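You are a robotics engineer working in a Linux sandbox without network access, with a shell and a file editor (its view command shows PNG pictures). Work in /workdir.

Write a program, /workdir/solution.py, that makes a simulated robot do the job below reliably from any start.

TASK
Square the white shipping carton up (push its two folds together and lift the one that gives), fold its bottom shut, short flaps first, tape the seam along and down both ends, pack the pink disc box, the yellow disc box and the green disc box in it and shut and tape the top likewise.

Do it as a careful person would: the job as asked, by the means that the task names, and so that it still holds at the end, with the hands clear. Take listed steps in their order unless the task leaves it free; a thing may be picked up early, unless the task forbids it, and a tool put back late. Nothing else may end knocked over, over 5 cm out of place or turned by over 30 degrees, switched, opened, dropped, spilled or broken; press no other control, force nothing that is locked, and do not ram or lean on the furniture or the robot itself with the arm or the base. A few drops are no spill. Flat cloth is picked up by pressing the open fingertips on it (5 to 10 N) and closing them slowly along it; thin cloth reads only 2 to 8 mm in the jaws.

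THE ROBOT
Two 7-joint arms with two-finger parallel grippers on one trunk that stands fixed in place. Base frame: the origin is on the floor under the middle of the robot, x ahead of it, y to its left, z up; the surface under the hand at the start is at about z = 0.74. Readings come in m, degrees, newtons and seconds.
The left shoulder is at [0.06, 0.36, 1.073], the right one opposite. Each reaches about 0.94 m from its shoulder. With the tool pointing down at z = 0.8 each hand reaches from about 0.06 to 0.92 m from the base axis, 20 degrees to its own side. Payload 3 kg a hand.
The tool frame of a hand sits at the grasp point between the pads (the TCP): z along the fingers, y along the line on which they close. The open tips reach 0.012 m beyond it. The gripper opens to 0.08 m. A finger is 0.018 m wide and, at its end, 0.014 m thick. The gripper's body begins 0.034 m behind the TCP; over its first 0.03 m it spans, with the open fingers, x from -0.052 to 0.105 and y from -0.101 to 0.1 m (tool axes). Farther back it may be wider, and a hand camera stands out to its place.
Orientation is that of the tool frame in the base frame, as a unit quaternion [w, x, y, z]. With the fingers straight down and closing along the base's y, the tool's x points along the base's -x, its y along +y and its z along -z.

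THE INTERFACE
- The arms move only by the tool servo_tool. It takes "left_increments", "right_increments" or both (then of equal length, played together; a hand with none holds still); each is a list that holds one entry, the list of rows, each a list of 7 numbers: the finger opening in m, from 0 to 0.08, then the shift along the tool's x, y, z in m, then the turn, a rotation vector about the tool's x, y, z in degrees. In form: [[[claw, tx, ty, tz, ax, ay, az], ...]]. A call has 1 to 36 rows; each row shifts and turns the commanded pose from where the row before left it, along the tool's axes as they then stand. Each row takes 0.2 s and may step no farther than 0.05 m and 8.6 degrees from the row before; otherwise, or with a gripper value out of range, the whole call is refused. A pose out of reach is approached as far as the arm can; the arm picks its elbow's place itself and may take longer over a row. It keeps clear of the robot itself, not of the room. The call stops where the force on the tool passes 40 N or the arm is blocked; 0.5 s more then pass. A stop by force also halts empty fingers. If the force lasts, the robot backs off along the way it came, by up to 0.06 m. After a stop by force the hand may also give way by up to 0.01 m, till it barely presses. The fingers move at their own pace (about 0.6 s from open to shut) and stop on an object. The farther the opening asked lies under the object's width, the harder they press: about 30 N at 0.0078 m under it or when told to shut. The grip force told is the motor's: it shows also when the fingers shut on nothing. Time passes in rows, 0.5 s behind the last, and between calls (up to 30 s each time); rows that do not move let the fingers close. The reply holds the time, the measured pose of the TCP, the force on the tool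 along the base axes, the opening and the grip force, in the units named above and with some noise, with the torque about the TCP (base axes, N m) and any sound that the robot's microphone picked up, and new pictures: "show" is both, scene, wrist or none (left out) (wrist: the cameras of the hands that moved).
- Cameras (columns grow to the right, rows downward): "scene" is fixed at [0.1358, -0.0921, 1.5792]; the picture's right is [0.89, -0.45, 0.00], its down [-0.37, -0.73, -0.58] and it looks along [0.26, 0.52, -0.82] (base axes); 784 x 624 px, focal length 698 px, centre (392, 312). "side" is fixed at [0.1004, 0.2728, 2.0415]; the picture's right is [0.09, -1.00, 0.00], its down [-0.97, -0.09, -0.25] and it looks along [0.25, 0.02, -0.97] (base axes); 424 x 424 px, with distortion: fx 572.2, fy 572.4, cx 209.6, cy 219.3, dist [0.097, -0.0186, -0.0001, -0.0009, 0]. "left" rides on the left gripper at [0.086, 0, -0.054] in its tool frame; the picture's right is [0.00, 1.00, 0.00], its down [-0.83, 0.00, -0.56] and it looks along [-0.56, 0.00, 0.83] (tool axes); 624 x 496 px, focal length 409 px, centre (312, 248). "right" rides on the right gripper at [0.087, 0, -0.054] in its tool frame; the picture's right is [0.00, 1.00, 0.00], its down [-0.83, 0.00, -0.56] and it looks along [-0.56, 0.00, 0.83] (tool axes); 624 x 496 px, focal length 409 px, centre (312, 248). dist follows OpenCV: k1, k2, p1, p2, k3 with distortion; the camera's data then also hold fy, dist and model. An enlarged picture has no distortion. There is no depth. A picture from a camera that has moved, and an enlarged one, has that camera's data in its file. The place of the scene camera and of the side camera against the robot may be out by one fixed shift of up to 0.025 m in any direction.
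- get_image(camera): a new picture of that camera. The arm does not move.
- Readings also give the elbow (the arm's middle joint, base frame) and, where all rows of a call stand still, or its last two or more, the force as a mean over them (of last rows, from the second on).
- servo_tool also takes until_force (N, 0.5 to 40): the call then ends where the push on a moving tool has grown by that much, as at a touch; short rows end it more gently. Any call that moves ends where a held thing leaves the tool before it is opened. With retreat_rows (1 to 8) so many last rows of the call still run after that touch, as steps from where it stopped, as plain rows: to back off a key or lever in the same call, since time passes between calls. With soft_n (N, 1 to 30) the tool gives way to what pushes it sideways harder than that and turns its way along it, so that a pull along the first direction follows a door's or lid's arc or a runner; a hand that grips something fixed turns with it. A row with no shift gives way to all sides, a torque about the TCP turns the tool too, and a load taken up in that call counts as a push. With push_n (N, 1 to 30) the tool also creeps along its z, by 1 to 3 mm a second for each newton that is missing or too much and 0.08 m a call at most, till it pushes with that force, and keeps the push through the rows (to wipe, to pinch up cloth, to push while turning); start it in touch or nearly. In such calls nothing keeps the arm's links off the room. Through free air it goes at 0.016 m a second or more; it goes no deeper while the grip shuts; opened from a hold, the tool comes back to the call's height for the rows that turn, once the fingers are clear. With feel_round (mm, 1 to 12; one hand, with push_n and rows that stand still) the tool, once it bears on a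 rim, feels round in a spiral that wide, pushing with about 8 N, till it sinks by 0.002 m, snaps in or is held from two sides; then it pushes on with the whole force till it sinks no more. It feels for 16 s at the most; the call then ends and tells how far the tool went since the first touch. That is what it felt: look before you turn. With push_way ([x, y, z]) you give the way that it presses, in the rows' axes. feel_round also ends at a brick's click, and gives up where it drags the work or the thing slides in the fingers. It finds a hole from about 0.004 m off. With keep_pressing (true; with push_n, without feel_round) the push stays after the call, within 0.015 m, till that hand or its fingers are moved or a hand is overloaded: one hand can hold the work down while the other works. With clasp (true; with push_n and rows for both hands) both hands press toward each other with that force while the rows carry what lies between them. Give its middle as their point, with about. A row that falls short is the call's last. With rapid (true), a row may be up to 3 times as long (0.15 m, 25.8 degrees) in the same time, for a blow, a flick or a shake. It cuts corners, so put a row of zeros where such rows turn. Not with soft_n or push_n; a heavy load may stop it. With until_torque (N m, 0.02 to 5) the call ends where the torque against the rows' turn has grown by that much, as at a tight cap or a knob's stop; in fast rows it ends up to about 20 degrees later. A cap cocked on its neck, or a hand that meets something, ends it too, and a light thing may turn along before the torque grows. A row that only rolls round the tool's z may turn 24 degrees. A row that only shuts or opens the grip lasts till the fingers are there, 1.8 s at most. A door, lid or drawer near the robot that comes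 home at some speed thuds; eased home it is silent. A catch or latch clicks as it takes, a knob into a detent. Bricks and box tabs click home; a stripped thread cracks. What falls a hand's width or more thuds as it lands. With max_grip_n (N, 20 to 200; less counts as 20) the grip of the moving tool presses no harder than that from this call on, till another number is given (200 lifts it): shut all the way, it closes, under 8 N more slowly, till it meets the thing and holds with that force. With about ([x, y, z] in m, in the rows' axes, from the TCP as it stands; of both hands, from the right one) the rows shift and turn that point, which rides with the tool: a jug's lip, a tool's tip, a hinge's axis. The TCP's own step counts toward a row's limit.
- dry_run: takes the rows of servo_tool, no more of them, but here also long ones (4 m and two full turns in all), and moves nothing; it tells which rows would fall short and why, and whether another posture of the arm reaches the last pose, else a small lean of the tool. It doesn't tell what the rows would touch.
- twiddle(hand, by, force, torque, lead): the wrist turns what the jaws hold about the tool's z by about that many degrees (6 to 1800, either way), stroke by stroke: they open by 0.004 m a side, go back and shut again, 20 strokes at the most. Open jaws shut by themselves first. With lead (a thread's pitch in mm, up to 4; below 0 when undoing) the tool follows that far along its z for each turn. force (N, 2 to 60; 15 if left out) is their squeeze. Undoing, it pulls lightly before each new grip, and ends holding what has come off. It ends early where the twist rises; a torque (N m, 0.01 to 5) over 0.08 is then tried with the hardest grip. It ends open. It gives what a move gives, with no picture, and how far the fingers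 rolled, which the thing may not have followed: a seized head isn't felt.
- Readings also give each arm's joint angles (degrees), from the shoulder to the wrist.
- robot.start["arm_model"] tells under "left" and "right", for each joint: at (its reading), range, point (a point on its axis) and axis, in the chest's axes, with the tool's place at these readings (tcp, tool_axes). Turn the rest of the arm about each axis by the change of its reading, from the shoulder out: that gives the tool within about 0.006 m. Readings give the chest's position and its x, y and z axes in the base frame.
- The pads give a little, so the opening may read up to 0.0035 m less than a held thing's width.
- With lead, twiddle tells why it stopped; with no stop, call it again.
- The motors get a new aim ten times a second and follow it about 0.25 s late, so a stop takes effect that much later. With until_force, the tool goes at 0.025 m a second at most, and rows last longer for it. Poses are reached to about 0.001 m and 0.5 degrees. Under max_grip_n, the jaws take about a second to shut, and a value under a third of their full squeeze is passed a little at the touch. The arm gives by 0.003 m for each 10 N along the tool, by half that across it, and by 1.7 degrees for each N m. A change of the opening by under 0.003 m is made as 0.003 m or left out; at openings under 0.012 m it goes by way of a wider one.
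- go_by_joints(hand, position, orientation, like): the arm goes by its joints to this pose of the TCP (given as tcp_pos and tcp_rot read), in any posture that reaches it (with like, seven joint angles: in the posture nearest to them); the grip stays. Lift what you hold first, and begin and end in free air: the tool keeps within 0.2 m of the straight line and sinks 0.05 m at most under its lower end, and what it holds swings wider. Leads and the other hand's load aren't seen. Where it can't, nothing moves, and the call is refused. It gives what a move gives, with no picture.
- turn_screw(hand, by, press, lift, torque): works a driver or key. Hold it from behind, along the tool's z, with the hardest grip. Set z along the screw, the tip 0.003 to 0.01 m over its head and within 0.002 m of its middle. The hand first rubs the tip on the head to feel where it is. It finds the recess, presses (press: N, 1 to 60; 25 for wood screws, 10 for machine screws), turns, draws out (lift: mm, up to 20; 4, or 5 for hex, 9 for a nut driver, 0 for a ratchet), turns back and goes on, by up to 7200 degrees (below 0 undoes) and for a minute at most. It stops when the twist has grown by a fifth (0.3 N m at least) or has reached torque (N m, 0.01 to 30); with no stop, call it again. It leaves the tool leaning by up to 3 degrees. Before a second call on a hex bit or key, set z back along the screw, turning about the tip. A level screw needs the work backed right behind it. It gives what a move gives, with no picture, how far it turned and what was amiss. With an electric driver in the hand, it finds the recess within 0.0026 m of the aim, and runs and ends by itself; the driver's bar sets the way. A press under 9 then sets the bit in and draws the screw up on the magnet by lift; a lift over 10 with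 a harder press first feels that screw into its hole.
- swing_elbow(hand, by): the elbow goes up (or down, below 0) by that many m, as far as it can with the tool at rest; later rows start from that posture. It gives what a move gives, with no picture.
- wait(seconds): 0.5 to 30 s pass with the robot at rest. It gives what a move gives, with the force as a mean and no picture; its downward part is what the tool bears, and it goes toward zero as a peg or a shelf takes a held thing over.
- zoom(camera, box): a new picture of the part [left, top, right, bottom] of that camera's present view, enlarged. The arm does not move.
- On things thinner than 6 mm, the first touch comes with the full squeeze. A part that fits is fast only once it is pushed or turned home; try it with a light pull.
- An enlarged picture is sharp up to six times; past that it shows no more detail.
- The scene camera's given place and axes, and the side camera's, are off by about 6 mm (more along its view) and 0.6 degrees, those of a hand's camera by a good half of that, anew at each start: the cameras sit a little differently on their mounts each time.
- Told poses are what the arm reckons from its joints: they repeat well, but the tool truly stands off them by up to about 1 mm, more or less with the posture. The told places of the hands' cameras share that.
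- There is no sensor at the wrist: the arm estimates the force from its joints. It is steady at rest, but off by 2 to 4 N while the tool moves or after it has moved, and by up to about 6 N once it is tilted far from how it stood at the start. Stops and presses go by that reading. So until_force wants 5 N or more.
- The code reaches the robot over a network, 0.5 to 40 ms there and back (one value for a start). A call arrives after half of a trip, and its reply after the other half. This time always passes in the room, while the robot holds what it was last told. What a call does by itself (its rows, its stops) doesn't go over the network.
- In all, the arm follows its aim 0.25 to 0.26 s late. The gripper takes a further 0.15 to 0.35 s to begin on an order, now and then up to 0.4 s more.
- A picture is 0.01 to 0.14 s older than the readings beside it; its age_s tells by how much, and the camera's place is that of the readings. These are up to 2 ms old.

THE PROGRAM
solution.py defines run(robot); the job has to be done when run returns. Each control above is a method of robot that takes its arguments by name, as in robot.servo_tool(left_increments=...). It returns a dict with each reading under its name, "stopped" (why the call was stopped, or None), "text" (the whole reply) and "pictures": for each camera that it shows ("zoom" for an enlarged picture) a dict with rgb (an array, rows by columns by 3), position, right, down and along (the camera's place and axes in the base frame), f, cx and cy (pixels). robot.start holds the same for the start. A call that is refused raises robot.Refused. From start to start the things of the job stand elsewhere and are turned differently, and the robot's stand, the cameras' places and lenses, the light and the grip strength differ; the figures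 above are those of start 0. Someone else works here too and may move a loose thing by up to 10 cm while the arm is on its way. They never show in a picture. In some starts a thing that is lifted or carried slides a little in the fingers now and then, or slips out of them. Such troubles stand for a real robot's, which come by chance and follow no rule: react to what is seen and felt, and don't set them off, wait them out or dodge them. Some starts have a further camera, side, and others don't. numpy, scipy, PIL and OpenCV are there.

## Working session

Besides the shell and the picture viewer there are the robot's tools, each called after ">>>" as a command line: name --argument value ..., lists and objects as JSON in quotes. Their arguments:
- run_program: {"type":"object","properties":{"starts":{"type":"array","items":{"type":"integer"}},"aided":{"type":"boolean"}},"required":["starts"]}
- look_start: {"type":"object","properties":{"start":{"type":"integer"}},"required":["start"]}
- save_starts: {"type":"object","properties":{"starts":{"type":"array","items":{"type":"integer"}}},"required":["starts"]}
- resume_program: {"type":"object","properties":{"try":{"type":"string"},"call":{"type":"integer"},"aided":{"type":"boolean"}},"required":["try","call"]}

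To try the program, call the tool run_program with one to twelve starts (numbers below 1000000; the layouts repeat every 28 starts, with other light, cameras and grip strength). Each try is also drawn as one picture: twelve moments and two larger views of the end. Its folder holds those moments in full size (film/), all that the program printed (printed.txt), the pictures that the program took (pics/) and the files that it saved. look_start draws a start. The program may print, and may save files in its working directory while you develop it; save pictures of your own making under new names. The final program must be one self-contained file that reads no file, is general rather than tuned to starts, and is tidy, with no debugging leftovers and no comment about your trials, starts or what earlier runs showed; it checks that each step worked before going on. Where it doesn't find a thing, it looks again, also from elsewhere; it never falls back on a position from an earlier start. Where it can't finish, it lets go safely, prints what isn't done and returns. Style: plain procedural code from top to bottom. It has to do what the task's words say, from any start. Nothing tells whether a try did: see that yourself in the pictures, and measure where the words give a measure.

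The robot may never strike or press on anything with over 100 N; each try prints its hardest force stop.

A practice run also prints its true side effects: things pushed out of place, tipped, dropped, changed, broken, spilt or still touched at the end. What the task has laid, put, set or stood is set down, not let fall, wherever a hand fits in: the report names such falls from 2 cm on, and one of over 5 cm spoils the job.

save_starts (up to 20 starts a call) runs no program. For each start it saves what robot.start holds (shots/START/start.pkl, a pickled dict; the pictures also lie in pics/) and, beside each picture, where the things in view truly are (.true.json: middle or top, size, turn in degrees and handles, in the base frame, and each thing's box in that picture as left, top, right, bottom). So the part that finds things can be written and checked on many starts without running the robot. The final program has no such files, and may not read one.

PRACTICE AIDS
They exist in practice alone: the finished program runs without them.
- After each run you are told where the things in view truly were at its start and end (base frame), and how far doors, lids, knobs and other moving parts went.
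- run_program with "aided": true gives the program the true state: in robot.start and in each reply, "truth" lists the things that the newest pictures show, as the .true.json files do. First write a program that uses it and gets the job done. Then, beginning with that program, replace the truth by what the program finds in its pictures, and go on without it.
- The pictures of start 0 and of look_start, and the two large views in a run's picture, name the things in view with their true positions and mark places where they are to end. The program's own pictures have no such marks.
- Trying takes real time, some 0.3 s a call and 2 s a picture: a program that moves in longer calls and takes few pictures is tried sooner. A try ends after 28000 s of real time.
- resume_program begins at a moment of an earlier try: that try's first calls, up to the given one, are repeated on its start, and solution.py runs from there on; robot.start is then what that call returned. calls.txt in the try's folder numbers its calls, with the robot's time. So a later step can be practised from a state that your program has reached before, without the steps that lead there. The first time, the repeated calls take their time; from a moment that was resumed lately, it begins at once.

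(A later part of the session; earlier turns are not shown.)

>>> run_program --starts '[200,204,212,213,214,215,216,217,218,219,220,221]'

```text
start 200: the program ran to its end; ended at 1010 s after 405 calls; force stops 0; side effects: none; picture: runs/144_start200/film.png
truly, at the start (base frame, m): disc box middle [0.506, 0.516, 0.778], turned 111.0 degrees; white shipping carton inside top [0.62, 0.213, 0.813], turned -165.0 degrees; disc box middle [0.417, 0.399, 0.778], turned -114.0 degrees; disc box middle [0.689, 0.491, 0.778], turned 152.0 degrees; white shipping carton right top flap middle [0.489, 0.047, 0.744], turned to -0.0 degrees (shut 90.0, open 0.0); white shipping carton back top flap middle [0.519, 0.051, 0.75], turned to 0.0 degrees (shut 90.0, open 0.0); white shipping carton right wall middle [0.467, 0.126, 0.744], turned to 2.0 degrees (shut 90.0, open 0.0); white shipping carton back wall middle [0.497, 0.134, 0.75], turned to 178.0 degrees (shut 90.0, open 0.0); white shipping carton right bottom flap middle [0.447, 0.205, 0.744], turned to -0.0 degrees (shut 90.0, open 0.0); white shipping carton back bottom flap middle [0.475, 0.216, 0.75], turned to 0.0 degrees (shut 90.0, open 0.0); red tape gun middle [0.589, -0.136, 0.769], turned 10.0 degrees; white shipping carton front top flap middle [0.654, 0.087, 0.741], turned to 0.0 degrees (shut 90.0, open 0.0); white shipping carton left top flap middle [0.682, 0.098, 0.747], turned to 0.0 degrees (shut 90.0, open 0.0); white shipping carton left wall middle [0.661, 0.178, 0.747], turned to 2.0 degrees (shut 90.0, open 0.0); white shipping carton front bottom flap middle [0.61, 0.252, 0.741], turned to 0.0 degrees (shut 90.0, open 0.0); white shipping carton left bottom flap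 middle [0.64, 0.257, 0.747], turned to 0.0 degrees (shut 90.0, open 0.0)
truly, at the end (base frame, m): white shipping carton middle [0.41, 0.359, 0.86], turned -160.0 degrees; disc box middle [0.506, 0.516, 0.778], turned 111.0 degrees; white shipping carton inside top [0.434, 0.291, 0.905], turned -160.0 degrees; disc box middle [0.414, 0.401, 0.778], turned -118.0 degrees; disc box middle [0.689, 0.491, 0.778], turned 152.0 degrees; white shipping carton front bottom flap middle [0.422, 0.325, 0.91], turned to 90.3 degrees (shut 90.0, open 0.0); white shipping carton back bottom flap middle [0.446, 0.257, 0.91], turned to 90.0 degrees (shut 90.0, open 0.0); white shipping carton right bottom flap middle [0.372, 0.269, 0.907], turned to 89.9 degrees (shut 90.0, open 0.0); white shipping carton left bottom flap middle [0.496, 0.313, 0.907], turned to 89.9 degrees (shut 90.0, open 0.0); white shipping carton right wall middle [0.338, 0.257, 0.86], turned to 89.8 degrees (shut 90.0, open 0.0); white shipping carton back wall middle [0.458, 0.224, 0.86], turned to 90.2 degrees (shut 90.0, open 0.0); white shipping carton left wall middle [0.53, 0.325, 0.86], turned to 89.8 degrees (shut 90.0, open 0.0); white shipping carton right top flap middle [0.338, 0.257, 0.778], turned to 0.6 degrees (shut 90.0, open 0.0); white shipping carton front top flap middle [0.41, 0.358, 0.775], turned to 1.3 degrees (shut 90.0, open 0.0); white shipping carton back top flap middle [0.458, 0.223, 0.775], turned to -0.3 degrees (shut 90.0, open 0.0)
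truly, parts that move: white shipping carton right top flap turns from 90 (shut) to 0 (open) degrees: -0 at the start, -0 to 0.8 on the way, 0.6 at the end; white shipping carton back top flap turns from 90 (shut) to 0 (open) degrees: 0 at the start, -0.8 to 3 on the way, -0.3 at the end; white shipping carton right wall turns from 90 (shut) to 0 (open) degrees: 2 at the start, 2 to 131.1 on the way, 89.8 at the end; white shipping carton back wall turns from 90 (shut) to 0 (open) degrees: 178 at the start, 48.9 to 178 on the way, 90.2 at the end; white shipping carton right bottom flap turns from 90 (shut) to 0 (open) degrees: -0 at the start, -0 to 106.8 on the way, 89.9 at the end; white shipping carton back bottom flap turns from 90 (shut) to 0 (open) degrees: 0 at the start, -1.7 to 90.3 on the way, 90 at the end; white shipping carton front top flap turns from 90 (shut) to 0 (open) degrees: 0 at the start, 0 to 3.1 on the way, 1.3 at the end; white shipping carton left top flap turns from 90 (shut) to 0 (open) degrees: 0 at the start, 0 to 0.4 on the way, 0.4 at the end

start 204: the program ran to its end; ended at 4324 s after 1708 calls; force stops 0; side effects: none; picture: runs/144_start204/film.png
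truly, at the start (base frame, m): white shipping carton middle [0.673, -0.295, 0.741], turned -132.0 degrees; disc box middle [0.757, -0.081, 0.778], turned 158.0 degrees; white shipping carton inside top [0.64, -0.265, 0.813], turned -132.0 degrees; disc box middle [0.874, -0.2, 0.778], turned 93.0 degrees; disc box middle [0.912, -0.094, 0.778], turned -53.0 degrees; white shipping carton right bottom flap middle [0.499, -0.366, 0.744], turned to -0.0 degrees (shut 90.0, open 0.0); white shipping carton back bottom flap middle [0.516, -0.342, 0.75], turned to 0.0 degrees (shut 90.0, open 0.0); white shipping carton right wall middle [0.559, -0.421, 0.744], turned to 2.0 degrees (shut 90.0, open 0.0); white shipping carton back wall middle [0.58, -0.399, 0.75], turned to 178.0 degrees (shut 90.0, open 0.0); white shipping carton front bottom flap middle [0.61, -0.238, 0.741], turned to 0.0 degrees (shut 90.0, open 0.0); white shipping carton back top flap middle [0.643, -0.456, 0.75], turned to 0.0 degrees (shut 90.0, open 0.0); white shipping carton left bottom flap middle [0.633, -0.218, 0.747], turned to 0.0 degrees (shut 90.0, open 0.0); red tape gun middle [0.492, -0.641, 0.769], turned -49.0 degrees; white shipping carton left wall middle [0.694, -0.273, 0.747], turned to 2.0 degrees (shut 90.0, open 0.0); white shipping carton front top flap middle [0.737, -0.353, 0.741], turned to 0.0 degrees (shut 90.0, open 0.0)
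truly, at the end (base frame, m): white shipping carton middle [0.639, -0.197, 0.791], turned -11.0 degrees; disc box middle [0.681, -0.249, 0.784], turned -11.0 degrees; white shipping carton inside top [0.625, -0.267, 0.747], turned -11.0 degrees; disc box middle [0.669, -0.302, 0.784], turned 169.0 degrees; disc box middle [0.827, -0.272, 0.756], turned 86.0 degrees; white shipping carton front top flap middle [0.645, -0.167, 0.859], turned to -59.3 degrees (shut 90.0, open 0.0); white shipping carton left top flap middle [0.529, -0.248, 0.873], turned to 1.1 degrees (shut 90.0, open 0.0); white shipping carton back top flap middle [0.611, -0.368, 0.859], turned to -60.2 degrees (shut 90.0, open 0.0); white shipping carton right top flap middle [0.727, -0.287, 0.873], turned to 1.0 degrees (shut 90.0, open 0.0); white shipping carton back wall middle [0.617, -0.338, 0.791], turned to 92.8 degrees (shut 90.0, open 0.0)
truly, parts that move: white shipping carton right bottom flap turns from 90 (shut) to 0 (open) degrees: -0 at the start, -0 to 109.1 on the way, 89.7 at the end; white shipping carton back bottom flap turns from 90 (shut) to 0 (open) degrees: 0 at the start, -1.8 to 90.3 on the way, 90 at the end; white shipping carton right wall turns from 90 (shut) to 0 (open) degrees: 2 at the start, 2 to 131.5 on the way, 87.2 at the end; white shipping carton back wall turns from 90 (shut) to 0 (open) degrees: 178 at the start, 48.5 to 178 on the way, 92.8 at the end; white shipping carton front bottom flap turns from 90 (shut) to 0 (open) degrees: 0 at the start, -1.5 to 90.3 on the way, 90.1 at the end; white shipping carton back top flap turns from 90 (shut) to 0 (open) degrees: 0 at the start, -110 to 2.5 on the way, -60.2 at the end; white shipping carton left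 bottom flap turns from 90 (shut) to 0 (open) degrees: 0 at the start, 0 to 109 on the way, 89.7 at the end; white shipping carton left wall turns from 90 (shut) to 0 (open) degrees: 2 at the start, 2 to 131.5 on the way, 87.2 at the end

start 212: the program ran to its end; ended at 1128 s after 452 calls; force stops 0; side effects: none; picture: runs/144_start212/film.png
truly, at the start (base frame, m): white shipping carton middle [0.614, 0.145, 0.741], turned -89.0 degrees; disc box middle [0.677, 0.457, 0.778], turned -19.0 degrees; white shipping carton inside top [0.569, 0.144, 0.813], turned -89.0 degrees; disc box middle [0.486, 0.396, 0.778], turned 99.0 degrees; disc box middle [0.634, 0.346, 0.778], turned 15.0 degrees; white shipping carton back wall middle [0.616, 0.005, 0.75], turned to 178.0 degrees (shut 90.0, open 0.0); white shipping carton back top flap middle [0.701, 0.006, 0.75], turned to 0.0 degrees (shut 90.0, open 0.0); white shipping carton back bottom flap middle [0.53, 0.004, 0.75], turned to 0.0 degrees (shut 90.0, open 0.0); white shipping carton right bottom flap middle [0.534, -0.026, 0.744], turned to -0.0 degrees (shut 90.0, open 0.0); white shipping carton front top flap middle [0.699, 0.146, 0.741], turned to 0.0 degrees (shut 90.0, open 0.0); white shipping carton left wall middle [0.613, 0.175, 0.747], turned to 2.0 degrees (shut 90.0, open 0.0); white shipping carton front bottom flap middle [0.528, 0.144, 0.741], turned to 0.0 degrees (shut 90.0, open 0.0); white shipping carton left top flap middle [0.695, 0.176, 0.747], turned to 0.0 degrees (shut 90.0, open 0.0); white shipping carton left bottom flap middle [0.531, 0.174, 0.747], turned to 0.0 degrees (shut 90.0, open 0.0); red tape gun middle [0.745, -0.212, 0.769],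 turned 5.0 degrees; leaflet middle [0.941, 0.174, 0.873], turned -108.0 degrees
truly, at the end (base frame, m): white shipping carton middle [0.551, 0.164, 0.791], turned 1.0 degrees; disc box middle [0.599, 0.122, 0.784], turned -179.0 degrees; white shipping carton inside top [0.553, 0.093, 0.747], turned 1.0 degrees; disc box middle [0.603, 0.067, 0.784], turned -178.0 degrees; disc box middle [0.505, 0.121, 0.784], turned 1.0 degrees; white shipping carton back top flap middle [0.554, 0.057, 0.841], turned to 90.1 degrees (shut 90.0, open 0.0); white shipping carton left top flap middle [0.487, 0.091, 0.838], turned to 90.0 degrees (shut 90.0, open 0.0); white shipping carton front top flap middle [0.552, 0.129, 0.841], turned to 90.3 degrees (shut 90.0, open 0.0); white shipping carton back wall middle [0.555, 0.021, 0.791], turned to 90.2 degrees (shut 90.0, open 0.0); white shipping carton right top flap middle [0.619, 0.094, 0.838], turned to 90.0 degrees (shut 90.0, open 0.0); white shipping carton left wall middle [0.452, 0.09, 0.791], turned to 89.8 degrees (shut 90.0, open 0.0)
truly, parts that move: white shipping carton back wall turns from 90 (shut) to 0 (open) degrees: 178 at the start, 48.2 to 178 on the way, 90.2 at the end; white shipping carton back top flap turns from 90 (shut) to 0 (open) degrees: 0 at the start, -106.1 to 90.3 on the way, 90.1 at the end; white shipping carton back bottom flap turns from 90 (shut) to 0 (open) degrees: 0 at the start, -1.8 to 90.4 on the way, 90 at the end; white shipping carton right bottom flap turns from 90 (shut) to 0 (open) degrees: -0 at the start, -0 to 108 on the way, 89.7 at the end; white shipping carton front top flap turns from 90 (shut) to 0 (open) degrees: 0 at the start, -109.2 to 90.3 on the way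, 90.3 at the end; white shipping carton left wall turns from 90 (shut) to 0 (open) degrees: 2 at the start, 2 to 131.8 on the way, 89.8 at the end; white shipping carton front bottom flap turns from 90 (shut) to 0 (open) degrees: 0 at the start, 0 to 90.3 on the way, 90 at the end; white shipping carton left top flap turns from 90 (shut) to 0 (open) degrees: 0 at the start, 0 to 101.8 on the way, 90 at the end

start 213: the program ran to its end; ended at 1182 s after 473 calls; force stops 0; side effects: none; picture: runs/144_start213/film.png
truly, at the start (base frame, m): white shipping carton middle [0.548, 0.256, 0.741], turned -78.0 degrees; disc box middle [0.474, 0.536, 0.778], turned 153.0 degrees; white shipping carton inside top [0.505, 0.246, 0.813], turned -78.0 degrees; disc box middle [0.683, 0.506, 0.778], turned 26.0 degrees; disc box middle [0.577, 0.438, 0.778], turned 83.0 degrees; white shipping carton back bottom flap middle [0.494, 0.101, 0.75], turned to 0.0 degrees (shut 90.0, open 0.0); white shipping carton right bottom flap middle [0.503, 0.072, 0.744], turned to -0.0 degrees (shut 90.0, open 0.0); white shipping carton right wall middle [0.583, 0.089, 0.744], turned to 2.0 degrees (shut 90.0, open 0.0); white shipping carton back wall middle [0.577, 0.119, 0.75], turned to 178.0 degrees (shut 90.0, open 0.0); red tape gun middle [0.573, -0.141, 0.769], turned -6.0 degrees; white shipping carton right top flap middle [0.664, 0.106, 0.744], turned to -0.0 degrees (shut 90.0, open 0.0); white shipping carton back top flap middle [0.661, 0.136, 0.75], turned to 0.0 degrees (shut 90.0, open 0.0); white shipping carton front bottom flap middle [0.465, 0.238, 0.741], turned to 0.0 degrees (shut 90.0, open 0.0); white shipping carton left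 bottom flap middle [0.462, 0.268, 0.747], turned to 0.0 degrees (shut 90.0, open 0.0); white shipping carton left wall middle [0.542, 0.285, 0.747], turned to 2.0 degrees (shut 90.0, open 0.0); white shipping carton front top flap middle [0.632, 0.273, 0.741], turned to 0.0 degrees (shut 90.0, open 0.0)
truly, at the end (base frame, m): white shipping carton middle [0.505, 0.177, 0.791], turned -2.0 degrees; disc box middle [0.55, 0.13, 0.784], turned -2.0 degrees; white shipping carton inside top [0.503, 0.105, 0.747], turned -2.0 degrees; disc box middle [0.459, 0.134, 0.784], turned -2.0 degrees; white shipping carton back top flap middle [0.502, 0.069, 0.841], turned to 90.1 degrees (shut 90.0, open 0.0); white shipping carton left top flap middle [0.437, 0.107, 0.838], turned to 90.0 degrees (shut 90.0, open 0.0); white shipping carton front top flap middle [0.504, 0.141, 0.841], turned to 90.3 degrees (shut 90.0, open 0.0); white shipping carton back wall middle [0.501, 0.034, 0.791], turned to 90.1 degrees (shut 90.0, open 0.0); white shipping carton right top flap middle [0.569, 0.103, 0.838], turned to 90.0 degrees (shut 90.0, open 0.0); white shipping carton left wall middle [0.402, 0.108, 0.791], turned to 89.9 degrees (shut 90.0, open 0.0)
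truly, parts that move: white shipping carton back bottom flap turns from 90 (shut) to 0 (open) degrees: 0 at the start, -1.7 to 90.3 on the way, 90 at the end; white shipping carton right bottom flap turns from 90 (shut) to 0 (open) degrees: -0 at the start, -0 to 106.7 on the way, 89.7 at the end; white shipping carton right wall turns from 90 (shut) to 0 (open) degrees: 2 at the start, 2 to 131.7 on the way, 89.9 at the end; white shipping carton back wall turns from 90 (shut) to 0 (open) degrees: 178 at the start, 48.3 to 178 on the way, 90.1 at the end; white shipping carton right top flap turns from 90 (shut) to 0 (open) degrees: -0 at the start, -0 to 101.4 on the way, 90 at the end; white shipping carton back top flap turns from 90 (shut) to 0 (open) degrees: 0 at the start, -105.7 to 90.4 on the way, 90.1 at the end; white shipping carton front bottom flap turns from 90 (shut) to 0 (open) degrees: 0 at the start, 0 to 90.3 on the way, 90 at the end; white shipping carton left bottom flap turns from 90 (shut) to 0 (open) degrees: 0 at the start, 0 to 109.1 on the way, 89.7 at the end

start 214: the program ran to its end; ended at 1042 s after 429 calls; force stops 0; side effects: none; picture: runs/144_start214/film.png
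truly, at the start (base frame, m): white shipping carton middle [0.476, 0.154, 0.741], turned -89.0 degrees; disc box middle [0.497, 0.436, 0.778], turned 177.0 degrees; white shipping carton inside top [0.432, 0.154, 0.813], turned -89.0 degrees; disc box middle [0.681, 0.275, 0.778], turned 54.0 degrees; disc box middle [0.627, 0.382, 0.778], turned 134.0 degrees; white shipping carton back top flap middle [0.563, 0.015, 0.75], turned to 0.0 degrees (shut 90.0, open 0.0); white shipping carton right top flap middle [0.56, -0.015, 0.744], turned to -0.0 degrees (shut 90.0, open 0.0); white shipping carton back wall middle [0.478, 0.014, 0.75], turned to 178.0 degrees (shut 90.0, open 0.0); white shipping carton right wall middle [0.478, -0.016, 0.744], turned to 2.0 degrees (shut 90.0, open 0.0); white shipping carton front top flap middle [0.562, 0.155, 0.741], turned to 0.0 degrees (shut 90.0, open 0.0); white shipping carton left top flap middle [0.558, 0.185, 0.747], turned to 0.0 degrees (shut 90.0, open 0.0); white shipping carton back bottom flap middle [0.392, 0.013, 0.75], turned to 0.0 degrees (shut 90.0, open 0.0); white shipping carton right bottom flap middle [0.396, -0.017, 0.744], turned to -0.0 degrees (shut 90.0, open 0.0); white shipping carton left wall middle [0.476, 0.184, 0.747], turned to 2.0 degrees (shut 90.0, open 0.0); white shipping carton front bottom flap middle [0.391, 0.153, 0.741], turned to 0.0 degrees (shut 90.0, open 0.0); white shipping carton left bottom flap middle [0.394, 0.183, 0.747], turned to 0.0 degrees (shut 90.0, open 0.0)
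truly, at the end (base frame, m): white shipping carton middle [0.529, 0.147, 0.791], turned -1.0 degrees; disc box middle [0.575, 0.101, 0.784], turned 179.0 degrees; white shipping carton inside top [0.527, 0.075, 0.747], turned -1.0 degrees; disc box middle [0.578, 0.044, 0.784], turned 178.0 degrees; disc box middle [0.481, 0.102, 0.784], turned -1.0 degrees; white shipping carton back top flap middle [0.526, 0.039, 0.841], turned to 90.1 degrees (shut 90.0, open 0.0); white shipping carton left top flap middle [0.461, 0.077, 0.838], turned to 90.0 degrees (shut 90.0, open 0.0); white shipping carton front top flap middle [0.528, 0.111, 0.841], turned to 90.3 degrees (shut 90.0, open 0.0); white shipping carton back wall middle [0.525, 0.004, 0.791], turned to 90.2 degrees (shut 90.0, open 0.0); white shipping carton right top flap middle [0.593, 0.073, 0.838], turned to 90.0 degrees (shut 90.0, open 0.0)
truly, parts that move: white shipping carton back top flap turns from 90 (shut) to 0 (open) degrees: 0 at the start, -107.9 to 90.3 on the way, 90.1 at the end; white shipping carton right top flap turns from 90 (shut) to 0 (open) degrees: -0 at the start, -0 to 101.1 on the way, 90 at the end; white shipping carton back wall turns from 90 (shut) to 0 (open) degrees: 178 at the start, 48.3 to 178 on the way, 90.2 at the end; white shipping carton right wall turns from 90 (shut) to 0 (open) degrees: 2 at the start, 2 to 131.7 on the way, 89.8 at the end; white shipping carton front top flap turns from 90 (shut) to 0 (open) degrees: 0 at the start, -107.1 to 90.3 on the way, 90.3 at the end; white shipping carton left top flap turns from 90 (shut) to 0 (open) degrees: 0 at the start, 0 to 101.3 on the way, 90 at the end; white shipping carton back bottom flap turns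 from 90 (shut) to 0 (open) degrees: 0 at the start, -1.6 to 90.3 on the way, 90 at the end; white shipping carton right bottom flap turns from 90 (shut) to 0 (open) degrees: -0 at the start, -0 to 107.7 on the way, 89.7 at the end

start 215: the program ran to its end; ended at 1166 s after 492 calls; force stops 0; side effects: none; picture: runs/144_start215/film.png
truly, at the start (base frame, m): white shipping carton middle [0.67, 0.271, 0.741], turned -88.0 degrees; disc box middle [0.423, 0.41, 0.778], turned -77.0 degrees; white shipping carton inside top [0.625, 0.27, 0.813], turned -88.0 degrees; disc box middle [0.602, 0.495, 0.778], turned -4.0 degrees; disc box middle [0.714, 0.44, 0.778], turned -45.0 degrees; white shipping carton back bottom flap middle [0.588, 0.129, 0.75], turned to 0.0 degrees (shut 90.0, open 0.0); white shipping carton right bottom flap middle [0.593, 0.099, 0.744], turned to -0.0 degrees (shut 90.0, open 0.0); white shipping carton back wall middle [0.674, 0.131, 0.75], turned to 178.0 degrees (shut 90.0, open 0.0); white shipping carton right wall middle [0.675, 0.101, 0.744], turned to 2.0 degrees (shut 90.0, open 0.0); red tape gun middle [0.611, -0.105, 0.769], turned 31.0 degrees; white shipping carton front bottom flap middle [0.585, 0.269, 0.741], turned to 0.0 degrees (shut 90.0, open 0.0); white shipping carton back top flap middle [0.759, 0.133, 0.75], turned to 0.0 degrees (shut 90.0, open 0.0); white shipping carton right top flap middle [0.757, 0.103, 0.744], turned to -0.0 degrees (shut 90.0, open 0.0); white shipping carton left bottom flap middle [0.587, 0.299, 0.747], turned to 0.0 degrees (shut 90.0, open 0.0); white shipping carton left wall middle [0.669, 0.301, 0.747], turned to 2.0 degrees (shut 90.0,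 open 0.0); white shipping carton front top flap middle [0.755, 0.273, 0.741], turned to 0.0 degrees (shut 90.0, open 0.0)
truly, at the end (base frame, m): white shipping carton middle [0.54, 0.195, 0.791], turned -1.0 degrees; disc box middle [0.586, 0.149, 0.784], turned -1.0 degrees; white shipping carton inside top [0.539, 0.124, 0.747], turned -1.0 degrees; disc box middle [0.587, 0.094, 0.784], turned -1.0 degrees; disc box middle [0.495, 0.15, 0.784], turned 179.0 degrees; white shipping carton back top flap middle [0.539, 0.088, 0.841], turned to 90.1 degrees (shut 90.0, open 0.0); white shipping carton left top flap middle [0.473, 0.125, 0.838], turned to 90.0 degrees (shut 90.0, open 0.0); white shipping carton front top flap middle [0.539, 0.16, 0.841], turned to 90.3 degrees (shut 90.0, open 0.0); white shipping carton back wall middle [0.538, 0.052, 0.791], turned to 90.2 degrees (shut 90.0, open 0.0); white shipping carton right top flap middle [0.605, 0.123, 0.838], turned to 90.0 degrees (shut 90.0, open 0.0)
truly, parts that move: white shipping carton back bottom flap turns from 90 (shut) to 0 (open) degrees: 0 at the start, -1.8 to 90.3 on the way, 90 at the end; white shipping carton right bottom flap turns from 90 (shut) to 0 (open) degrees: -0 at the start, -0 to 109.6 on the way, 89.7 at the end; white shipping carton back wall turns from 90 (shut) to 0 (open) degrees: 178 at the start, 49.5 to 178 on the way, 90.2 at the end; white shipping carton right wall turns from 90 (shut) to 0 (open) degrees: 2 at the start, 2 to 130.5 on the way, 89.8 at the end; white shipping carton front bottom flap turns from 90 (shut) to 0 (open) degrees: 0 at the start, 0 to 90.3 on the way, 90 at the end; white shipping carton back top flap turns from 90 (shut) to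 0 (open) degrees: 0 at the start, -106.3 to 90.3 on the way, 90.1 at the end; white shipping carton right top flap turns from 90 (shut) to 0 (open) degrees: -0 at the start, -0 to 101.4 on the way, 90 at the end; white shipping carton left bottom flap turns from 90 (shut) to 0 (open) degrees: 0 at the start, 0 to 106.3 on the way, 89.7 at the end

start 216: the program ran to its end; ended at 1129 s after 453 calls; force stops 0; side effects: none; picture: runs/144_start216/film.png
truly, at the start (base frame, m): white shipping carton middle [0.628, 0.222, 0.741], turned -106.0 degrees; disc box middle [0.623, 0.484, 0.778], turned 180.0 degrees; white shipping carton inside top [0.586, 0.234, 0.813], turned -106.0 degrees; disc box middle [0.6, 0.391, 0.778], turned 64.0 degrees; disc box middle [0.497, 0.466, 0.778], turned -161.0 degrees; white shipping carton back bottom flap middle [0.508, 0.11, 0.75], turned to 0.0 degrees (shut 90.0, open 0.0); white shipping carton back wall middle [0.59, 0.087, 0.75], turned to 178.0 degrees (shut 90.0, open 0.0); white shipping carton right bottom flap middle [0.503, 0.081, 0.744], turned to -0.0 degrees (shut 90.0, open 0.0); white shipping carton right wall middle [0.582, 0.058, 0.744], turned to 2.0 degrees (shut 90.0, open 0.0); white shipping carton back top flap middle [0.672, 0.064, 0.75], turned to 0.0 degrees (shut 90.0, open 0.0); white shipping carton right top flap middle [0.661, 0.036, 0.744], turned to -0.0 degrees (shut 90.0, open 0.0); red tape gun middle [0.565, -0.099, 0.769], turned 9.0 degrees; white shipping carton front bottom flap middle [0.546, 0.245, 0.741], turned to 0.0 degrees (shut 90.0, open 0.0); white shipping carton left bottom flap middle [0.558, 0.273, 0.747], turned to 0.0 degrees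 (shut 90.0, open 0.0); white shipping carton left wall middle [0.637, 0.251, 0.747], turned to 2.0 degrees (shut 90.0, open 0.0); white shipping carton front top flap middle [0.711, 0.198, 0.741], turned to 0.0 degrees (shut 90.0, open 0.0)
truly, at the end (base frame, m): white shipping carton middle [0.505, 0.177, 0.791], turned 0.0 degrees; disc box middle [0.553, 0.131, 0.784], turned 180.0 degrees; white shipping carton inside top [0.505, 0.105, 0.747], turned 0.0 degrees; disc box middle [0.55, 0.079, 0.784], turned 0.0 degrees; disc box middle [0.458, 0.132, 0.784], turned 180.0 degrees; white shipping carton back top flap middle [0.506, 0.069, 0.841], turned to 90.1 degrees (shut 90.0, open 0.0); white shipping carton left top flap middle [0.439, 0.106, 0.838], turned to 90.0 degrees (shut 90.0, open 0.0); white shipping carton front top flap middle [0.505, 0.141, 0.841], turned to 90.3 degrees (shut 90.0, open 0.0); white shipping carton back wall middle [0.506, 0.033, 0.791], turned to 90.8 degrees (shut 90.0, open 0.0); white shipping carton right top flap middle [0.572, 0.104, 0.838], turned to 90.0 degrees (shut 90.0, open 0.0); white shipping carton left wall middle [0.404, 0.105, 0.791], turned to 89.2 degrees (shut 90.0, open 0.0)
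truly, parts that move: white shipping carton back bottom flap turns from 90 (shut) to 0 (open) degrees: 0 at the start, -1.6 to 90.3 on the way, 90 at the end; white shipping carton back wall turns from 90 (shut) to 0 (open) degrees: 178 at the start, 49 to 178 on the way, 90.8 at the end; white shipping carton right bottom flap turns from 90 (shut) to 0 (open) degrees: -0 at the start, -0 to 107.8 on the way, 89.7 at the end; white shipping carton right wall turns from 90 (shut) to 0 (open) degrees: 2 at the start, 2 to 131 on the way, 89.2 at the end; white shipping carton back top flap turns from 90 (shut) to 0 (open) degrees: 0 at the start, -106.2 to 90.3 on the way, 90.1 at the end; white shipping carton right top flap turns from 90 (shut) to 0 (open) degrees: -0 at the start, -0 to 101.8 on the way, 90 at the end; white shipping carton front bottom flap turns from 90 (shut) to 0 (open) degrees: 0 at the start, 0 to 90.3 on the way, 90 at the end; white shipping carton left bottom flap turns from 90 (shut) to 0 (open) degrees: 0 at the start, 0 to 109.7 on the way, 89.7 at the end

start 217: the program ran to its end; ended at 1113 s after 474 calls; force stops 0; side effects: none; picture: runs/144_start217/film.png
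truly, at the start (base frame, m): white shipping carton middle [0.464, 0.237, 0.741], turned -85.0 degrees; disc box middle [0.412, 0.399, 0.778], turned 88.0 degrees; white shipping carton inside top [0.419, 0.233, 0.813], turned -85.0 degrees; disc box middle [0.66, 0.368, 0.778], turned 168.0 degrees; disc box middle [0.569, 0.447, 0.778], turned -41.0 degrees; white shipping carton right top flap middle [0.56, 0.075, 0.744], turned to -0.0 degrees (shut 90.0, open 0.0); white shipping carton back top flap middle [0.561, 0.105, 0.75], turned to 0.0 degrees (shut 90.0, open 0.0); leaflet middle [0.881, 0.095, 0.873], turned -80.0 degrees; red tape gun middle [0.56, -0.163, 0.769], turned 9.0 degrees; white shipping carton right wall middle [0.478, 0.068, 0.744], turned to 2.0 degrees (shut 90.0, open 0.0); white shipping carton back wall middle [0.476, 0.098, 0.75], turned to 178.0 degrees (shut 90.0, open 0.0); white shipping carton left bottom flap middle [0.379, 0.26, 0.747], turned to 0.0 degrees (shut 90.0, open 0.0); white shipping carton left wall middle [0.461, 0.267, 0.747], turned to 2.0 degrees (shut 90.0, open 0.0); white shipping carton front bottom flap middle [0.378, 0.23, 0.741], turned to 0.0 degrees (shut 90.0, open 0.0); white shipping carton left top flap middle [0.543, 0.274, 0.747], turned to 0.0 degrees (shut 90.0, open 0.0); white shipping carton front top flap middle [0.549, 0.244, 0.741], turned to 0.0 degrees (shut 90.0, open 0.0)
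truly, at the end (base frame, m): white shipping carton middle [0.525, 0.162, 0.791], turned 0.0 degrees; disc box middle [0.573, 0.12, 0.784], turned 180.0 degrees; white shipping carton inside top [0.525, 0.091, 0.747], turned 0.0 degrees; disc box middle [0.572, 0.063, 0.784], turned -180.0 degrees; disc box middle [0.477, 0.116, 0.784], turned 0.0 degrees; white shipping carton back top flap middle [0.525, 0.054, 0.841], turned to 90.1 degrees (shut 90.0, open 0.0); white shipping carton left top flap middle [0.459, 0.091, 0.838], turned to 90.0 degrees (shut 90.0, open 0.0); white shipping carton front top flap middle [0.525, 0.127, 0.841], turned to 90.3 degrees (shut 90.0, open 0.0); white shipping carton back wall middle [0.525, 0.019, 0.791], turned to 90.3 degrees (shut 90.0, open 0.0); white shipping carton right top flap middle [0.591, 0.09, 0.838], turned to 90.0 degrees (shut 90.0, open 0.0); white shipping carton left wall middle [0.424, 0.09, 0.791], turned to 89.7 degrees (shut 90.0, open 0.0)
truly, parts that move: white shipping carton right top flap turns from 90 (shut) to 0 (open) degrees: -0 at the start, -0 to 101.8 on the way, 90 at the end; white shipping carton back top flap turns from 90 (shut) to 0 (open) degrees: 0 at the start, -106.5 to 90.3 on the way, 90.1 at the end; white shipping carton right wall turns from 90 (shut) to 0 (open) degrees: 2 at the start, 2 to 131.7 on the way, 89.7 at the end; white shipping carton back wall turns from 90 (shut) to 0 (open) degrees: 178 at the start, 48.3 to 178 on the way, 90.3 at the end; white shipping carton left bottom flap turns from 90 (shut) to 0 (open) degrees: 0 at the start, 0 to 108.7 on the way, 89.7 at the end; white shipping carton left wall turns from 90 (shut) to 0 (open) degrees: 2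 at the start, 2 to 131.7 on the way, 89.7 at the end; white shipping carton front bottom flap turns from 90 (shut) to 0 (open) degrees: 0 at the start, -0.6 to 90.3 on the way, 90 at the end; white shipping carton left top flap turns from 90 (shut) to 0 (open) degrees: 0 at the start, 0 to 100.9 on the way, 90 at the end

start 218: the program ran to its end; ended at 1023 s after 418 calls; force stops 0; side effects: none; picture: runs/144_start218/film.png
truly, at the start (base frame, m): white shipping carton middle [0.57, 0.19, 0.741], turned -90.0 degrees; disc box middle [0.439, 0.422, 0.778], turned 115.0 degrees; white shipping carton inside top [0.525, 0.19, 0.813], turned -90.0 degrees; disc box middle [0.542, 0.429, 0.778], turned 42.0 degrees; disc box middle [0.754, 0.37, 0.778], turned 150.0 degrees; white shipping carton back wall middle [0.57, 0.05, 0.75], turned to 178.0 degrees (shut 90.0, open 0.0); white shipping carton right wall middle [0.57, 0.02, 0.744], turned to 2.0 degrees (shut 90.0, open 0.0); white shipping carton back bottom flap middle [0.485, 0.05, 0.75], turned to 0.0 degrees (shut 90.0, open 0.0); white shipping carton back top flap middle [0.655, 0.05, 0.75], turned to 0.0 degrees (shut 90.0, open 0.0); white shipping carton right bottom flap middle [0.488, 0.02, 0.744], turned to -0.0 degrees (shut 90.0, open 0.0); white shipping carton right top flap middle [0.652, 0.02, 0.744], turned to -0.0 degrees (shut 90.0, open 0.0); white shipping carton front bottom flap middle [0.485, 0.19, 0.741], turned to 0.0 degrees (shut 90.0, open 0.0); white shipping carton front top flap middle [0.655, 0.19, 0.741], turned to 0.0 degrees (shut 90.0, open 0.0); white shipping carton left wall middle [0.57, 0.22, 0.747], turned to 2.0 degrees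 (shut 90.0, open 0.0); red tape gun middle [0.589, -0.186, 0.769], turned 10.0 degrees; white shipping carton left bottom flap middle [0.488, 0.22, 0.747], turned to 0.0 degrees (shut 90.0, open 0.0)
truly, at the end (base frame, m): white shipping carton middle [0.544, 0.147, 0.791], turned -3.0 degrees; disc box middle [0.589, 0.101, 0.784], turned -3.0 degrees; white shipping carton inside top [0.54, 0.076, 0.747], turned -3.0 degrees; disc box middle [0.585, 0.044, 0.784], turned -3.0 degrees; disc box middle [0.494, 0.105, 0.784], turned -3.0 degrees; white shipping carton back top flap middle [0.538, 0.04, 0.841], turned to 90.1 degrees (shut 90.0, open 0.0); white shipping carton left top flap middle [0.474, 0.079, 0.838], turned to 90.0 degrees (shut 90.0, open 0.0); white shipping carton front top flap middle [0.542, 0.112, 0.841], turned to 90.3 degrees (shut 90.0, open 0.0); white shipping carton back wall middle [0.537, 0.004, 0.791], turned to 90.2 degrees (shut 90.0, open 0.0); white shipping carton right top flap middle [0.606, 0.073, 0.838], turned to 90.0 degrees (shut 90.0, open 0.0)
truly, parts that move: white shipping carton back wall turns from 90 (shut) to 0 (open) degrees: 178 at the start, 48.9 to 178 on the way, 90.2 at the end; white shipping carton right wall turns from 90 (shut) to 0 (open) degrees: 2 at the start, 2 to 131.1 on the way, 89.8 at the end; white shipping carton back bottom flap turns from 90 (shut) to 0 (open) degrees: 0 at the start, -1.8 to 90.3 on the way, 90 at the end; white shipping carton back top flap turns from 90 (shut) to 0 (open) degrees: 0 at the start, -106.9 to 90.3 on the way, 90.1 at the end; white shipping carton right bottom flap turns from 90 (shut) to 0 (open) degrees: -0 at the start, -0 to 107.7 on the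 way, 89.7 at the end; white shipping carton right top flap turns from 90 (shut) to 0 (open) degrees: -0 at the start, -0 to 101.8 on the way, 90 at the end; white shipping carton front bottom flap turns from 90 (shut) to 0 (open) degrees: 0 at the start, 0 to 90.3 on the way, 90 at the end; white shipping carton front top flap turns from 90 (shut) to 0 (open) degrees: 0 at the start, -108.3 to 90.3 on the way, 90.3 at the end

start 219: the program ran to its end; ended at 1127 s after 454 calls; force stops 0; side effects: none; picture: runs/144_start219/film.png
truly, at the start (base frame, m): white shipping carton middle [0.546, 0.17, 0.741], turned -86.0 degrees; disc box middle [0.558, 0.343, 0.778], turned 23.0 degrees; white shipping carton inside top [0.501, 0.167, 0.813], turned -86.0 degrees; disc box middle [0.67, 0.312, 0.778], turned -9.0 degrees; disc box middle [0.651, 0.428, 0.778], turned 120.0 degrees; white shipping carton back wall middle [0.555, 0.03, 0.75], turned to 178.0 degrees (shut 90.0, open 0.0); white shipping carton right wall middle [0.557, 0.0, 0.744], turned to 2.0 degrees (shut 90.0, open 0.0); white shipping carton back top flap middle [0.64, 0.036, 0.75], turned to 0.0 degrees (shut 90.0, open 0.0); white shipping carton right top flap middle [0.638, 0.006, 0.744], turned to -0.0 degrees (shut 90.0, open 0.0); white shipping carton back bottom flap middle [0.469, 0.025, 0.75], turned to 0.0 degrees (shut 90.0, open 0.0); white shipping carton right bottom flap middle [0.475, -0.005, 0.744], turned to -0.0 degrees (shut 90.0, open 0.0); white shipping carton front top flap middle [0.631, 0.175, 0.741], turned to 0.0 degrees (shut 90.0, open 0.0); white shipping carton left wall middle [0.544, 0.2, 0.747], turned to 2.0 degrees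 (shut 90.0, open 0.0); white shipping carton front bottom flap middle [0.46, 0.165, 0.741], turned to 0.0 degrees (shut 90.0, open 0.0); white shipping carton left top flap middle [0.626, 0.205, 0.747], turned to 0.0 degrees (shut 90.0, open 0.0); white shipping carton left bottom flap middle [0.462, 0.195, 0.747], turned to 0.0 degrees (shut 90.0, open 0.0)
truly, at the end (base frame, m): white shipping carton middle [0.558, 0.181, 0.791], turned -3.0 degrees; disc box middle [0.601, 0.134, 0.784], turned 177.0 degrees; white shipping carton inside top [0.555, 0.11, 0.747], turned -3.0 degrees; disc box middle [0.601, 0.078, 0.784], turned 177.0 degrees; disc box middle [0.509, 0.138, 0.784], turned 177.0 degrees; white shipping carton back top flap middle [0.554, 0.073, 0.841], turned to 90.1 degrees (shut 90.0, open 0.0); white shipping carton left top flap middle [0.489, 0.112, 0.838], turned to 90.0 degrees (shut 90.0, open 0.0); white shipping carton front top flap middle [0.557, 0.146, 0.841], turned to 90.3 degrees (shut 90.0, open 0.0); white shipping carton back wall middle [0.552, 0.038, 0.791], turned to 90.2 degrees (shut 90.0, open 0.0); white shipping carton right top flap middle [0.621, 0.107, 0.838], turned to 90.0 degrees (shut 90.0, open 0.0)
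truly, parts that move: white shipping carton back wall turns from 90 (shut) to 0 (open) degrees: 178 at the start, 48.6 to 178 on the way, 90.2 at the end; white shipping carton right wall turns from 90 (shut) to 0 (open) degrees: 2 at the start, 2 to 131.4 on the way, 89.8 at the end; white shipping carton back top flap turns from 90 (shut) to 0 (open) degrees: 0 at the start, -108.4 to 90.3 on the way, 90.1 at the end; white shipping carton right top flap turns from 90 (shut) to 0 (open) degrees: -0 at the start, -0 to 101.8 on the way, 90 at the end; white shipping carton back bottom flap turns from 90 (shut) to 0 (open) degrees: 0 at the start, -1.8 to 90.3 on the way, 90 at the end; white shipping carton right bottom flap turns from 90 (shut) to 0 (open) degrees: -0 at the start, -0 to 105.5 on the way, 89.7 at the end; white shipping carton front top flap turns from 90 (shut) to 0 (open) degrees: 0 at the start, -106.9 to 90.3 on the way, 90.3 at the end; white shipping carton left wall turns from 90 (shut) to 0 (open) degrees: 2 at the start, 2 to 131.4 on the way, 89.8 at the end

start 220: the program ran to its end; ended at 1016 s after 419 calls; force stops 0; side effects: none; picture: runs/144_start220/film.png
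truly, at the start (base frame, m): white shipping carton middle [0.652, 0.176, 0.741], turned -100.0 degrees; disc box middle [0.513, 0.357, 0.778], turned 130.0 degrees; white shipping carton inside top [0.608, 0.183, 0.813], turned -100.0 degrees; disc box middle [0.726, 0.369, 0.778], turned 114.0 degrees; disc box middle [0.638, 0.393, 0.778], turned -73.0 degrees; white shipping carton back bottom flap middle [0.545, 0.052, 0.75], turned to 0.0 degrees (shut 90.0, open 0.0); white shipping carton right bottom flap middle [0.543, 0.022, 0.744], turned to -0.0 degrees (shut 90.0, open 0.0); white shipping carton back wall middle [0.629, 0.038, 0.75], turned to 178.0 degrees (shut 90.0, open 0.0); white shipping carton right wall middle [0.624, 0.008, 0.744], turned to 2.0 degrees (shut 90.0, open 0.0); white shipping carton back top flap middle [0.713, 0.024, 0.75], turned to 0.0 degrees (shut 90.0, open 0.0); white shipping carton right top flap middle [0.705, -0.006, 0.744], turned to -0.0 degrees (shut 90.0, open 0.0); red tape gun middle [0.674, -0.158, 0.769], turned 16.0 degrees; white shipping carton left bottom flap middle [0.577, 0.219, 0.747], turned to 0.0 degrees (shut 90.0, open 0.0); white shipping carton front bottom flap middle [0.568, 0.19, 0.741], turned to 0.0 degrees (shut 90.0, open 0.0); white shipping carton left wall middle [0.657, 0.205, 0.747], turned to 2.0 degrees (shut 90.0, open 0.0); white shipping carton front top flap middle [0.737, 0.161, 0.741], turned to 0.0 degrees (shut 90.0, open 0.0)
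truly, at the end (base frame, m): white shipping carton middle [0.56, 0.168, 0.791], turned -2.0 degrees; disc box middle [0.606, 0.121, 0.784], turned 178.0 degrees; white shipping carton inside top [0.557, 0.096, 0.747], turned -2.0 degrees; disc box middle [0.604, 0.067, 0.784], turned 178.0 degrees; disc box middle [0.51, 0.124, 0.784], turned 178.0 degrees; white shipping carton back top flap middle [0.557, 0.06, 0.841], turned to 90.1 degrees (shut 90.0, open 0.0); white shipping carton left top flap middle [0.492, 0.098, 0.838], turned to 90.0 degrees (shut 90.0, open 0.0); white shipping carton front top flap middle [0.559, 0.132, 0.841], turned to 90.3 degrees (shut 90.0, open 0.0); white shipping carton back wall middle [0.555, 0.024, 0.791], turned to 90.3 degrees (shut 90.0, open 0.0); white shipping carton right top flap middle [0.624, 0.094, 0.838], turned to 90.0 degrees (shut 90.0, open 0.0)
truly, parts that move: white shipping carton back bottom flap turns from 90 (shut) to 0 (open) degrees: 0 at the start, -1.8 to 90.3 on the way, 90 at the end; white shipping carton right bottom flap turns from 90 (shut) to 0 (open) degrees: -0 at the start, -0 to 108.9 on the way, 89.7 at the end; white shipping carton back wall turns from 90 (shut) to 0 (open) degrees: 178 at the start, 48.8 to 178 on the way, 90.3 at the end; white shipping carton right wall turns from 90 (shut) to 0 (open) degrees: 2 at the start, 2 to 131.2 on the way, 89.7 at the end; white shipping carton back top flap turns from 90 (shut) to 0 (open) degrees: 0 at the start, -105.6 to 90.3 on the way, 90.1 at the end; white shipping carton right top flap turns from 90 (shut) to 0 (open) degrees: -0 at the start, -0 to 101.8 on the way, 90 at the end; white shipping carton left bottom flap turns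 from 90 (shut) to 0 (open) degrees: 0 at the start, 0 to 111.3 on the way, 89.7 at the end; white shipping carton front bottom flap turns from 90 (shut) to 0 (open) degrees: 0 at the start, 0 to 90.3 on the way, 90 at the end

start 221: the program ran to its end; ended at 1276 s after 507 calls; force stops 0; side effects: none; picture: runs/144_start221/film.png
truly, at the start (base frame, m): disc box middle [0.811, -0.024, 0.778], turned 73.0 degrees; white shipping carton inside top [0.717, -0.282, 0.813], turned -120.0 degrees; disc box middle [0.766, -0.11, 0.778], turned 147.0 degrees; disc box middle [0.906, -0.153, 0.778], turned -31.0 degrees; white shipping carton back bottom flap middle [0.611, -0.383, 0.75], turned to 0.0 degrees (shut 90.0, open 0.0); white shipping carton right bottom flap middle [0.599, -0.411, 0.744], turned to -0.0 degrees (shut 90.0, open 0.0); red tape gun middle [0.435, -0.573, 0.769], turned -38.0 degrees; white shipping carton right wall middle [0.67, -0.452, 0.744], turned to 2.0 degrees (shut 90.0, open 0.0); white shipping carton back wall middle [0.685, -0.426, 0.75], turned to 178.0 degrees (shut 90.0, open 0.0); white shipping carton front bottom flap middle [0.681, -0.262, 0.741], turned to 0.0 degrees (shut 90.0, open 0.0); white shipping carton left bottom flap middle [0.7, -0.238, 0.747], turned to 0.0 degrees (shut 90.0, open 0.0); white shipping carton right top flap middle [0.741, -0.493, 0.744], turned to -0.0 degrees (shut 90.0, open 0.0); white shipping carton back top flap middle [0.759, -0.469, 0.75], turned to 0.0 degrees (shut 90.0, open 0.0); white shipping carton left wall middle [0.77, -0.279, 0.747], turned to 2.0 degrees (shut 90.0, open 0.0)
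truly, at the end (base frame, m): white shipping carton middle [0.636, -0.208, 0.791], turned -5.0 degrees; white shipping carton inside top [0.63, -0.28, 0.747], turned -5.0 degrees; disc box middle [0.681, -0.312, 0.784], turned -5.0 degrees; disc box middle [0.587, -0.246, 0.784], turned 175.0 degrees; white shipping carton front top flap middle [0.633, -0.244, 0.841], turned to 90.3 degrees (shut 90.0, open 0.0); white shipping carton left top flap middle [0.567, -0.272, 0.838], turned to 90.0 degrees (shut 90.0, open 0.0); white shipping carton back top flap middle [0.633, -0.316, 0.841], turned to 90.1 degrees (shut 90.0, open 0.0); white shipping carton right top flap middle [0.699, -0.288, 0.838], turned to 90.0 degrees (shut 90.0, open 0.0); white shipping carton left wall middle [0.532, -0.271, 0.791], turned to 87.3 degrees (shut 90.0, open 0.0)
truly, parts that move: white shipping carton back bottom flap turns from 90 (shut) to 0 (open) degrees: 0 at the start, -1.8 to 90.3 on the way, 90 at the end; white shipping carton right bottom flap turns from 90 (shut) to 0 (open) degrees: -0 at the start, -0 to 107.9 on the way, 89.7 at the end; white shipping carton right wall turns from 90 (shut) to 0 (open) degrees: 2 at the start, 2 to 132 on the way, 87.3 at the end; white shipping carton back wall turns from 90 (shut) to 0 (open) degrees: 178 at the start, 48 to 178 on the way, 92.7 at the end; white shipping carton front bottom flap turns from 90 (shut) to 0 (open) degrees: 0 at the start, -1.5 to 90.3 on the way, 90 at the end; white shipping carton left bottom flap turns from 90 (shut) to 0 (open) degrees: 0 at the start, 0 to 108.1 on the way, 89.7 at the end; white shipping carton right top flap turns from 90 (shut) to 0 (open) degrees: -0 at the start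, -0 to 101.8 on the way, 90 at the end; white shipping carton back top flap turns from 90 (shut) to 0 (open) degrees: 0 at the start, -107.9 to 90.3 on the way, 90.1 at the end
```

```bash
cd /workdir && ls runs | tail -14 && for s in 200 204; do echo "--- $s"; cat runs/144_start$s/printed.txt | tail -5; wc -l runs/144_start$s/log.txt; done; cat rep.sh
```

```text
143_start204
144_start200
144_start204
144_start212
144_start213
144_start214
144_start215
144_start216
144_start217
144_start218
144_start219
144_start220
144_start221
hack
--- 200
152 runs/144_start200/log.txt
--- 204
637 runs/144_start204/log.txt
#!/bin/bash
# rep.sh [run number]: the troubles in each try of the newest (or that) run
N=${1:-$(ls runs | tail -1 | cut -c1-3)}
for d in $(ls -dv runs/${N}_*); do echo "## $d: $(grep -E '^(DONE|FAILED)' $d/log.txt) $(grep '^==' $d/log.txt | tail -1 | cut -d' ' -f2) $(grep -E '^   (work|flat) ' $d/log.txt | awk '{printf "%s %s %s ", $1,$2,$3}')"; grep -E "SNAG|!!|\?\?|shift|snag\]" $d/log.txt | grep -v "heard: snap" | sed -e 's/Trouble while trying to //; s/(the readings are from after the stop)//; s/the force on the tool passed its limit at//; s/out of reach, approached as far as the arm can//; s/; the command.*//' | awk '!s[$0]++' | cut -c1-${2:-190} | head -${3:-6}; done; date
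```

```bash
cd /workdir && cut -c1-190 runs/144_start200/log.txt | sed -n '/^== 6/,$p' | head -80
```

```text
== 6 tape the bottom t=313 call=102 g=12 cpu=56
  see tapegun 586,-135,9 q0.86 
   reach right rank 1.6 s 34,3,-13,110,3,80,10 -> 31,22,-10,122,8,48,6 
   reach left rank 2.0 J -2,-22,30,135,12,65,23 -> 15,8,-4,136,62,46,-126 
  again stanslee 522,140,2,0,86,81,52,52 q0.75 
  again tapegun 587,-135,9 q0.90 
     !! t=351.5 heard: thud
     !! t=351.5 stopped in row 27 (right hand): the held thing left the tool; the commanded pose is now the measured one
SNAG Trouble while trying to tape the bottom: a move was stopped: stopped in row 27 (right hand): the held thing left the tool; the commanded pose is now the measured one.
   <snag>
[snag] t=351.5 | L p=446,134,925 e=1,-1,6 F=-1,-1,8 q=-3,-4,34,147,3,36,30 | R p=576,-22,1088 e=0,0,0 F=4,0,1 g=0.0 q=13,19,1,114,91,92,29
  see stanslee 520,137,2,0,86,80,52,52 q0.61 
     truth 
     tape [0.0, 0.0]
SNAG It has not worked to tape the bottom.
  see falltapegun 698,36,233 q0.62 
   shift: pile 130,-1055,0 310,-880,0 lane 0.7352298886863025
   shift gun 698,36,233 557,-135,203
  again falltapegun 697,35,232 q0.68 
[press] t=396.0 | R p=678,9,810 e=0,-1,4 F=-1,-3,10
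[dragged] t=420.8 | R p=528,-148,810 e=1,0,4 F=5,4,11
  see falltapegun 560,-133,204 q0.60 
  again falltapegun 559,-136,203 q0.72 
  again falltapegun 562,-136,201 q0.69 
  see tapegun 590,-138,10 q0.80 
  see tapegun 589,-138,10 q0.82 
   reach right rank 1.7 s 11,3,10,109,2,80,11 -> 9,23,13,122,-3,48,14 
   reach left rank 1.7 s -8,-23,35,135,14,65,21 -> 9,8,2,136,62,45,-126 
  again stanslee 522,139,2,1,86,81,53,51 q0.71 
  again tapegun 589,-137,8 q0.91 
     !! t=543.7 heard: thud
     !! t=543.7 stopped in row 24 (right hand): the held thing left the tool; the commanded pose is now the measured one
SNAG Trouble while trying to tape the bottom: a move was stopped: stopped in row 24 (right hand): the held thing left the tool; the commanded pose is now the measured one.
   <snag>
[snag] t=543.7 | L p=446,133,925 e=1,-1,6 F=-2,-1,6 q=-8,-4,38,147,4,36,30 | R p=575,-37,1061 e=0,0,0 F=4,1,0 g=0.0 q=-6,22,21,111,75,85,27
  see stanslee 520,138,2,0,87,80,53,52 q0.62 
     truth 
     tape [0.0, 0.0]
SNAG It has not worked to tape the bottom.
  see falltapegun 732,22,266 q0.62 
   shift gun 732,22,266 679,-107,266
  again falltapegun 731,17,263 q0.69 
[press] t=585.8 | R p=729,-12,810 e=-1,0,4 F=-1,-2,11
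[dragged] t=602.1 | R p=675,-139,810 e=-2,1,4 F=2,5,12
  see falltapegun 677,-104,263 q0.73 
  again falltapegun 677,-107,263 q0.75 
  again falltapegun 679,-106,263 q0.62 
  see tapegun 590,-139,8 q0.85 
  see tapegun 590,-139,8 q0.83 
   reach right rank 1.8 s -17,4,39,109,0,79,14 -> -12,26,34,122,-15,49,24 
   reach left rank 1.7 s -11,-24,38,134,16,66,20 -> 5,8,6,136,61,45,-125 
  again stanslee 522,139,2,1,86,81,53,51 q0.74 
  again tapegun 590,-138,7 q0.90 
     handle [0.99 1.04 0.99 0.96 0.92] 94,133,169,202,234
     !! t=800.9 heard: snap
    119,40:2 119,40:2 118,40:3 116,40:4 114,40:6 113,40:7R 113,25:6R 113,8:6R 94,16:-4 94,14:0R 78,12:3 55,12:2R 30,12:2R 0,11:3R 30,11:5RR 60,11:6R 94,12:0RR 121,2:2 119,8:3 119,8:3 118,8:2
     !! t=812.5 heard: thud
     !! t=812.5 stopped in row 35 (right hand): the held thing left the tool; the commanded pose is now the measured one
SNAG Trouble while trying to tape the bottom: a move was stopped: stopped in row 35 (right hand): the held thing left the tool; the commanded pose is now the measured one.
   <snag>
[snag] t=812.5 | L p=548,193,982 e=0,1,-1 F=2,-1,2 q=7,1,3,136,56,49,-118 | R p=569,-90,976 e=0,0,0 F=2,0,1 g=0.0 q=-30,34,50,107,26,71,28
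  see stanslee 437,285,13,0,87,81,60,59 q0.49 
     truth 
     tape [0.8, 1.0]
     tape [0.0, 0.87]
     tape [1.0]
== 7 put the tape gun back t=836 call=313 g=42 cpu=107
  see falltapegun 508,73,58 q0.73 
  again falltapegun 508,73,57 q0.91 
  again falltapegun 507,73,55 q0.81 
  see tapegun 594,-137,7 q0.85 
== 8 lay the carton down t=921 call=338 g=46 cpu=116
SNAG Trouble while trying to lay the carton down: the arms have no postures for the next move.
   <snag>
[snag] t=921.1 | L p=323,414,1281 e=0,0,-1 F=-1,-1,1 q=-19,-52,-1,132,10,97,-73 | R p=473,-138,1098 e=0,0,0 F=1,0,0 q=3,-12,22,126,8,71,22
  see stanslee 434,291,20,0,90,90,74,87 q0.47 
     truth 
SNAG It has not worked to lay the carton down.
SNAG Trouble while trying to lay the carton down: the arms have no postures for the next move.
   <snag>
```

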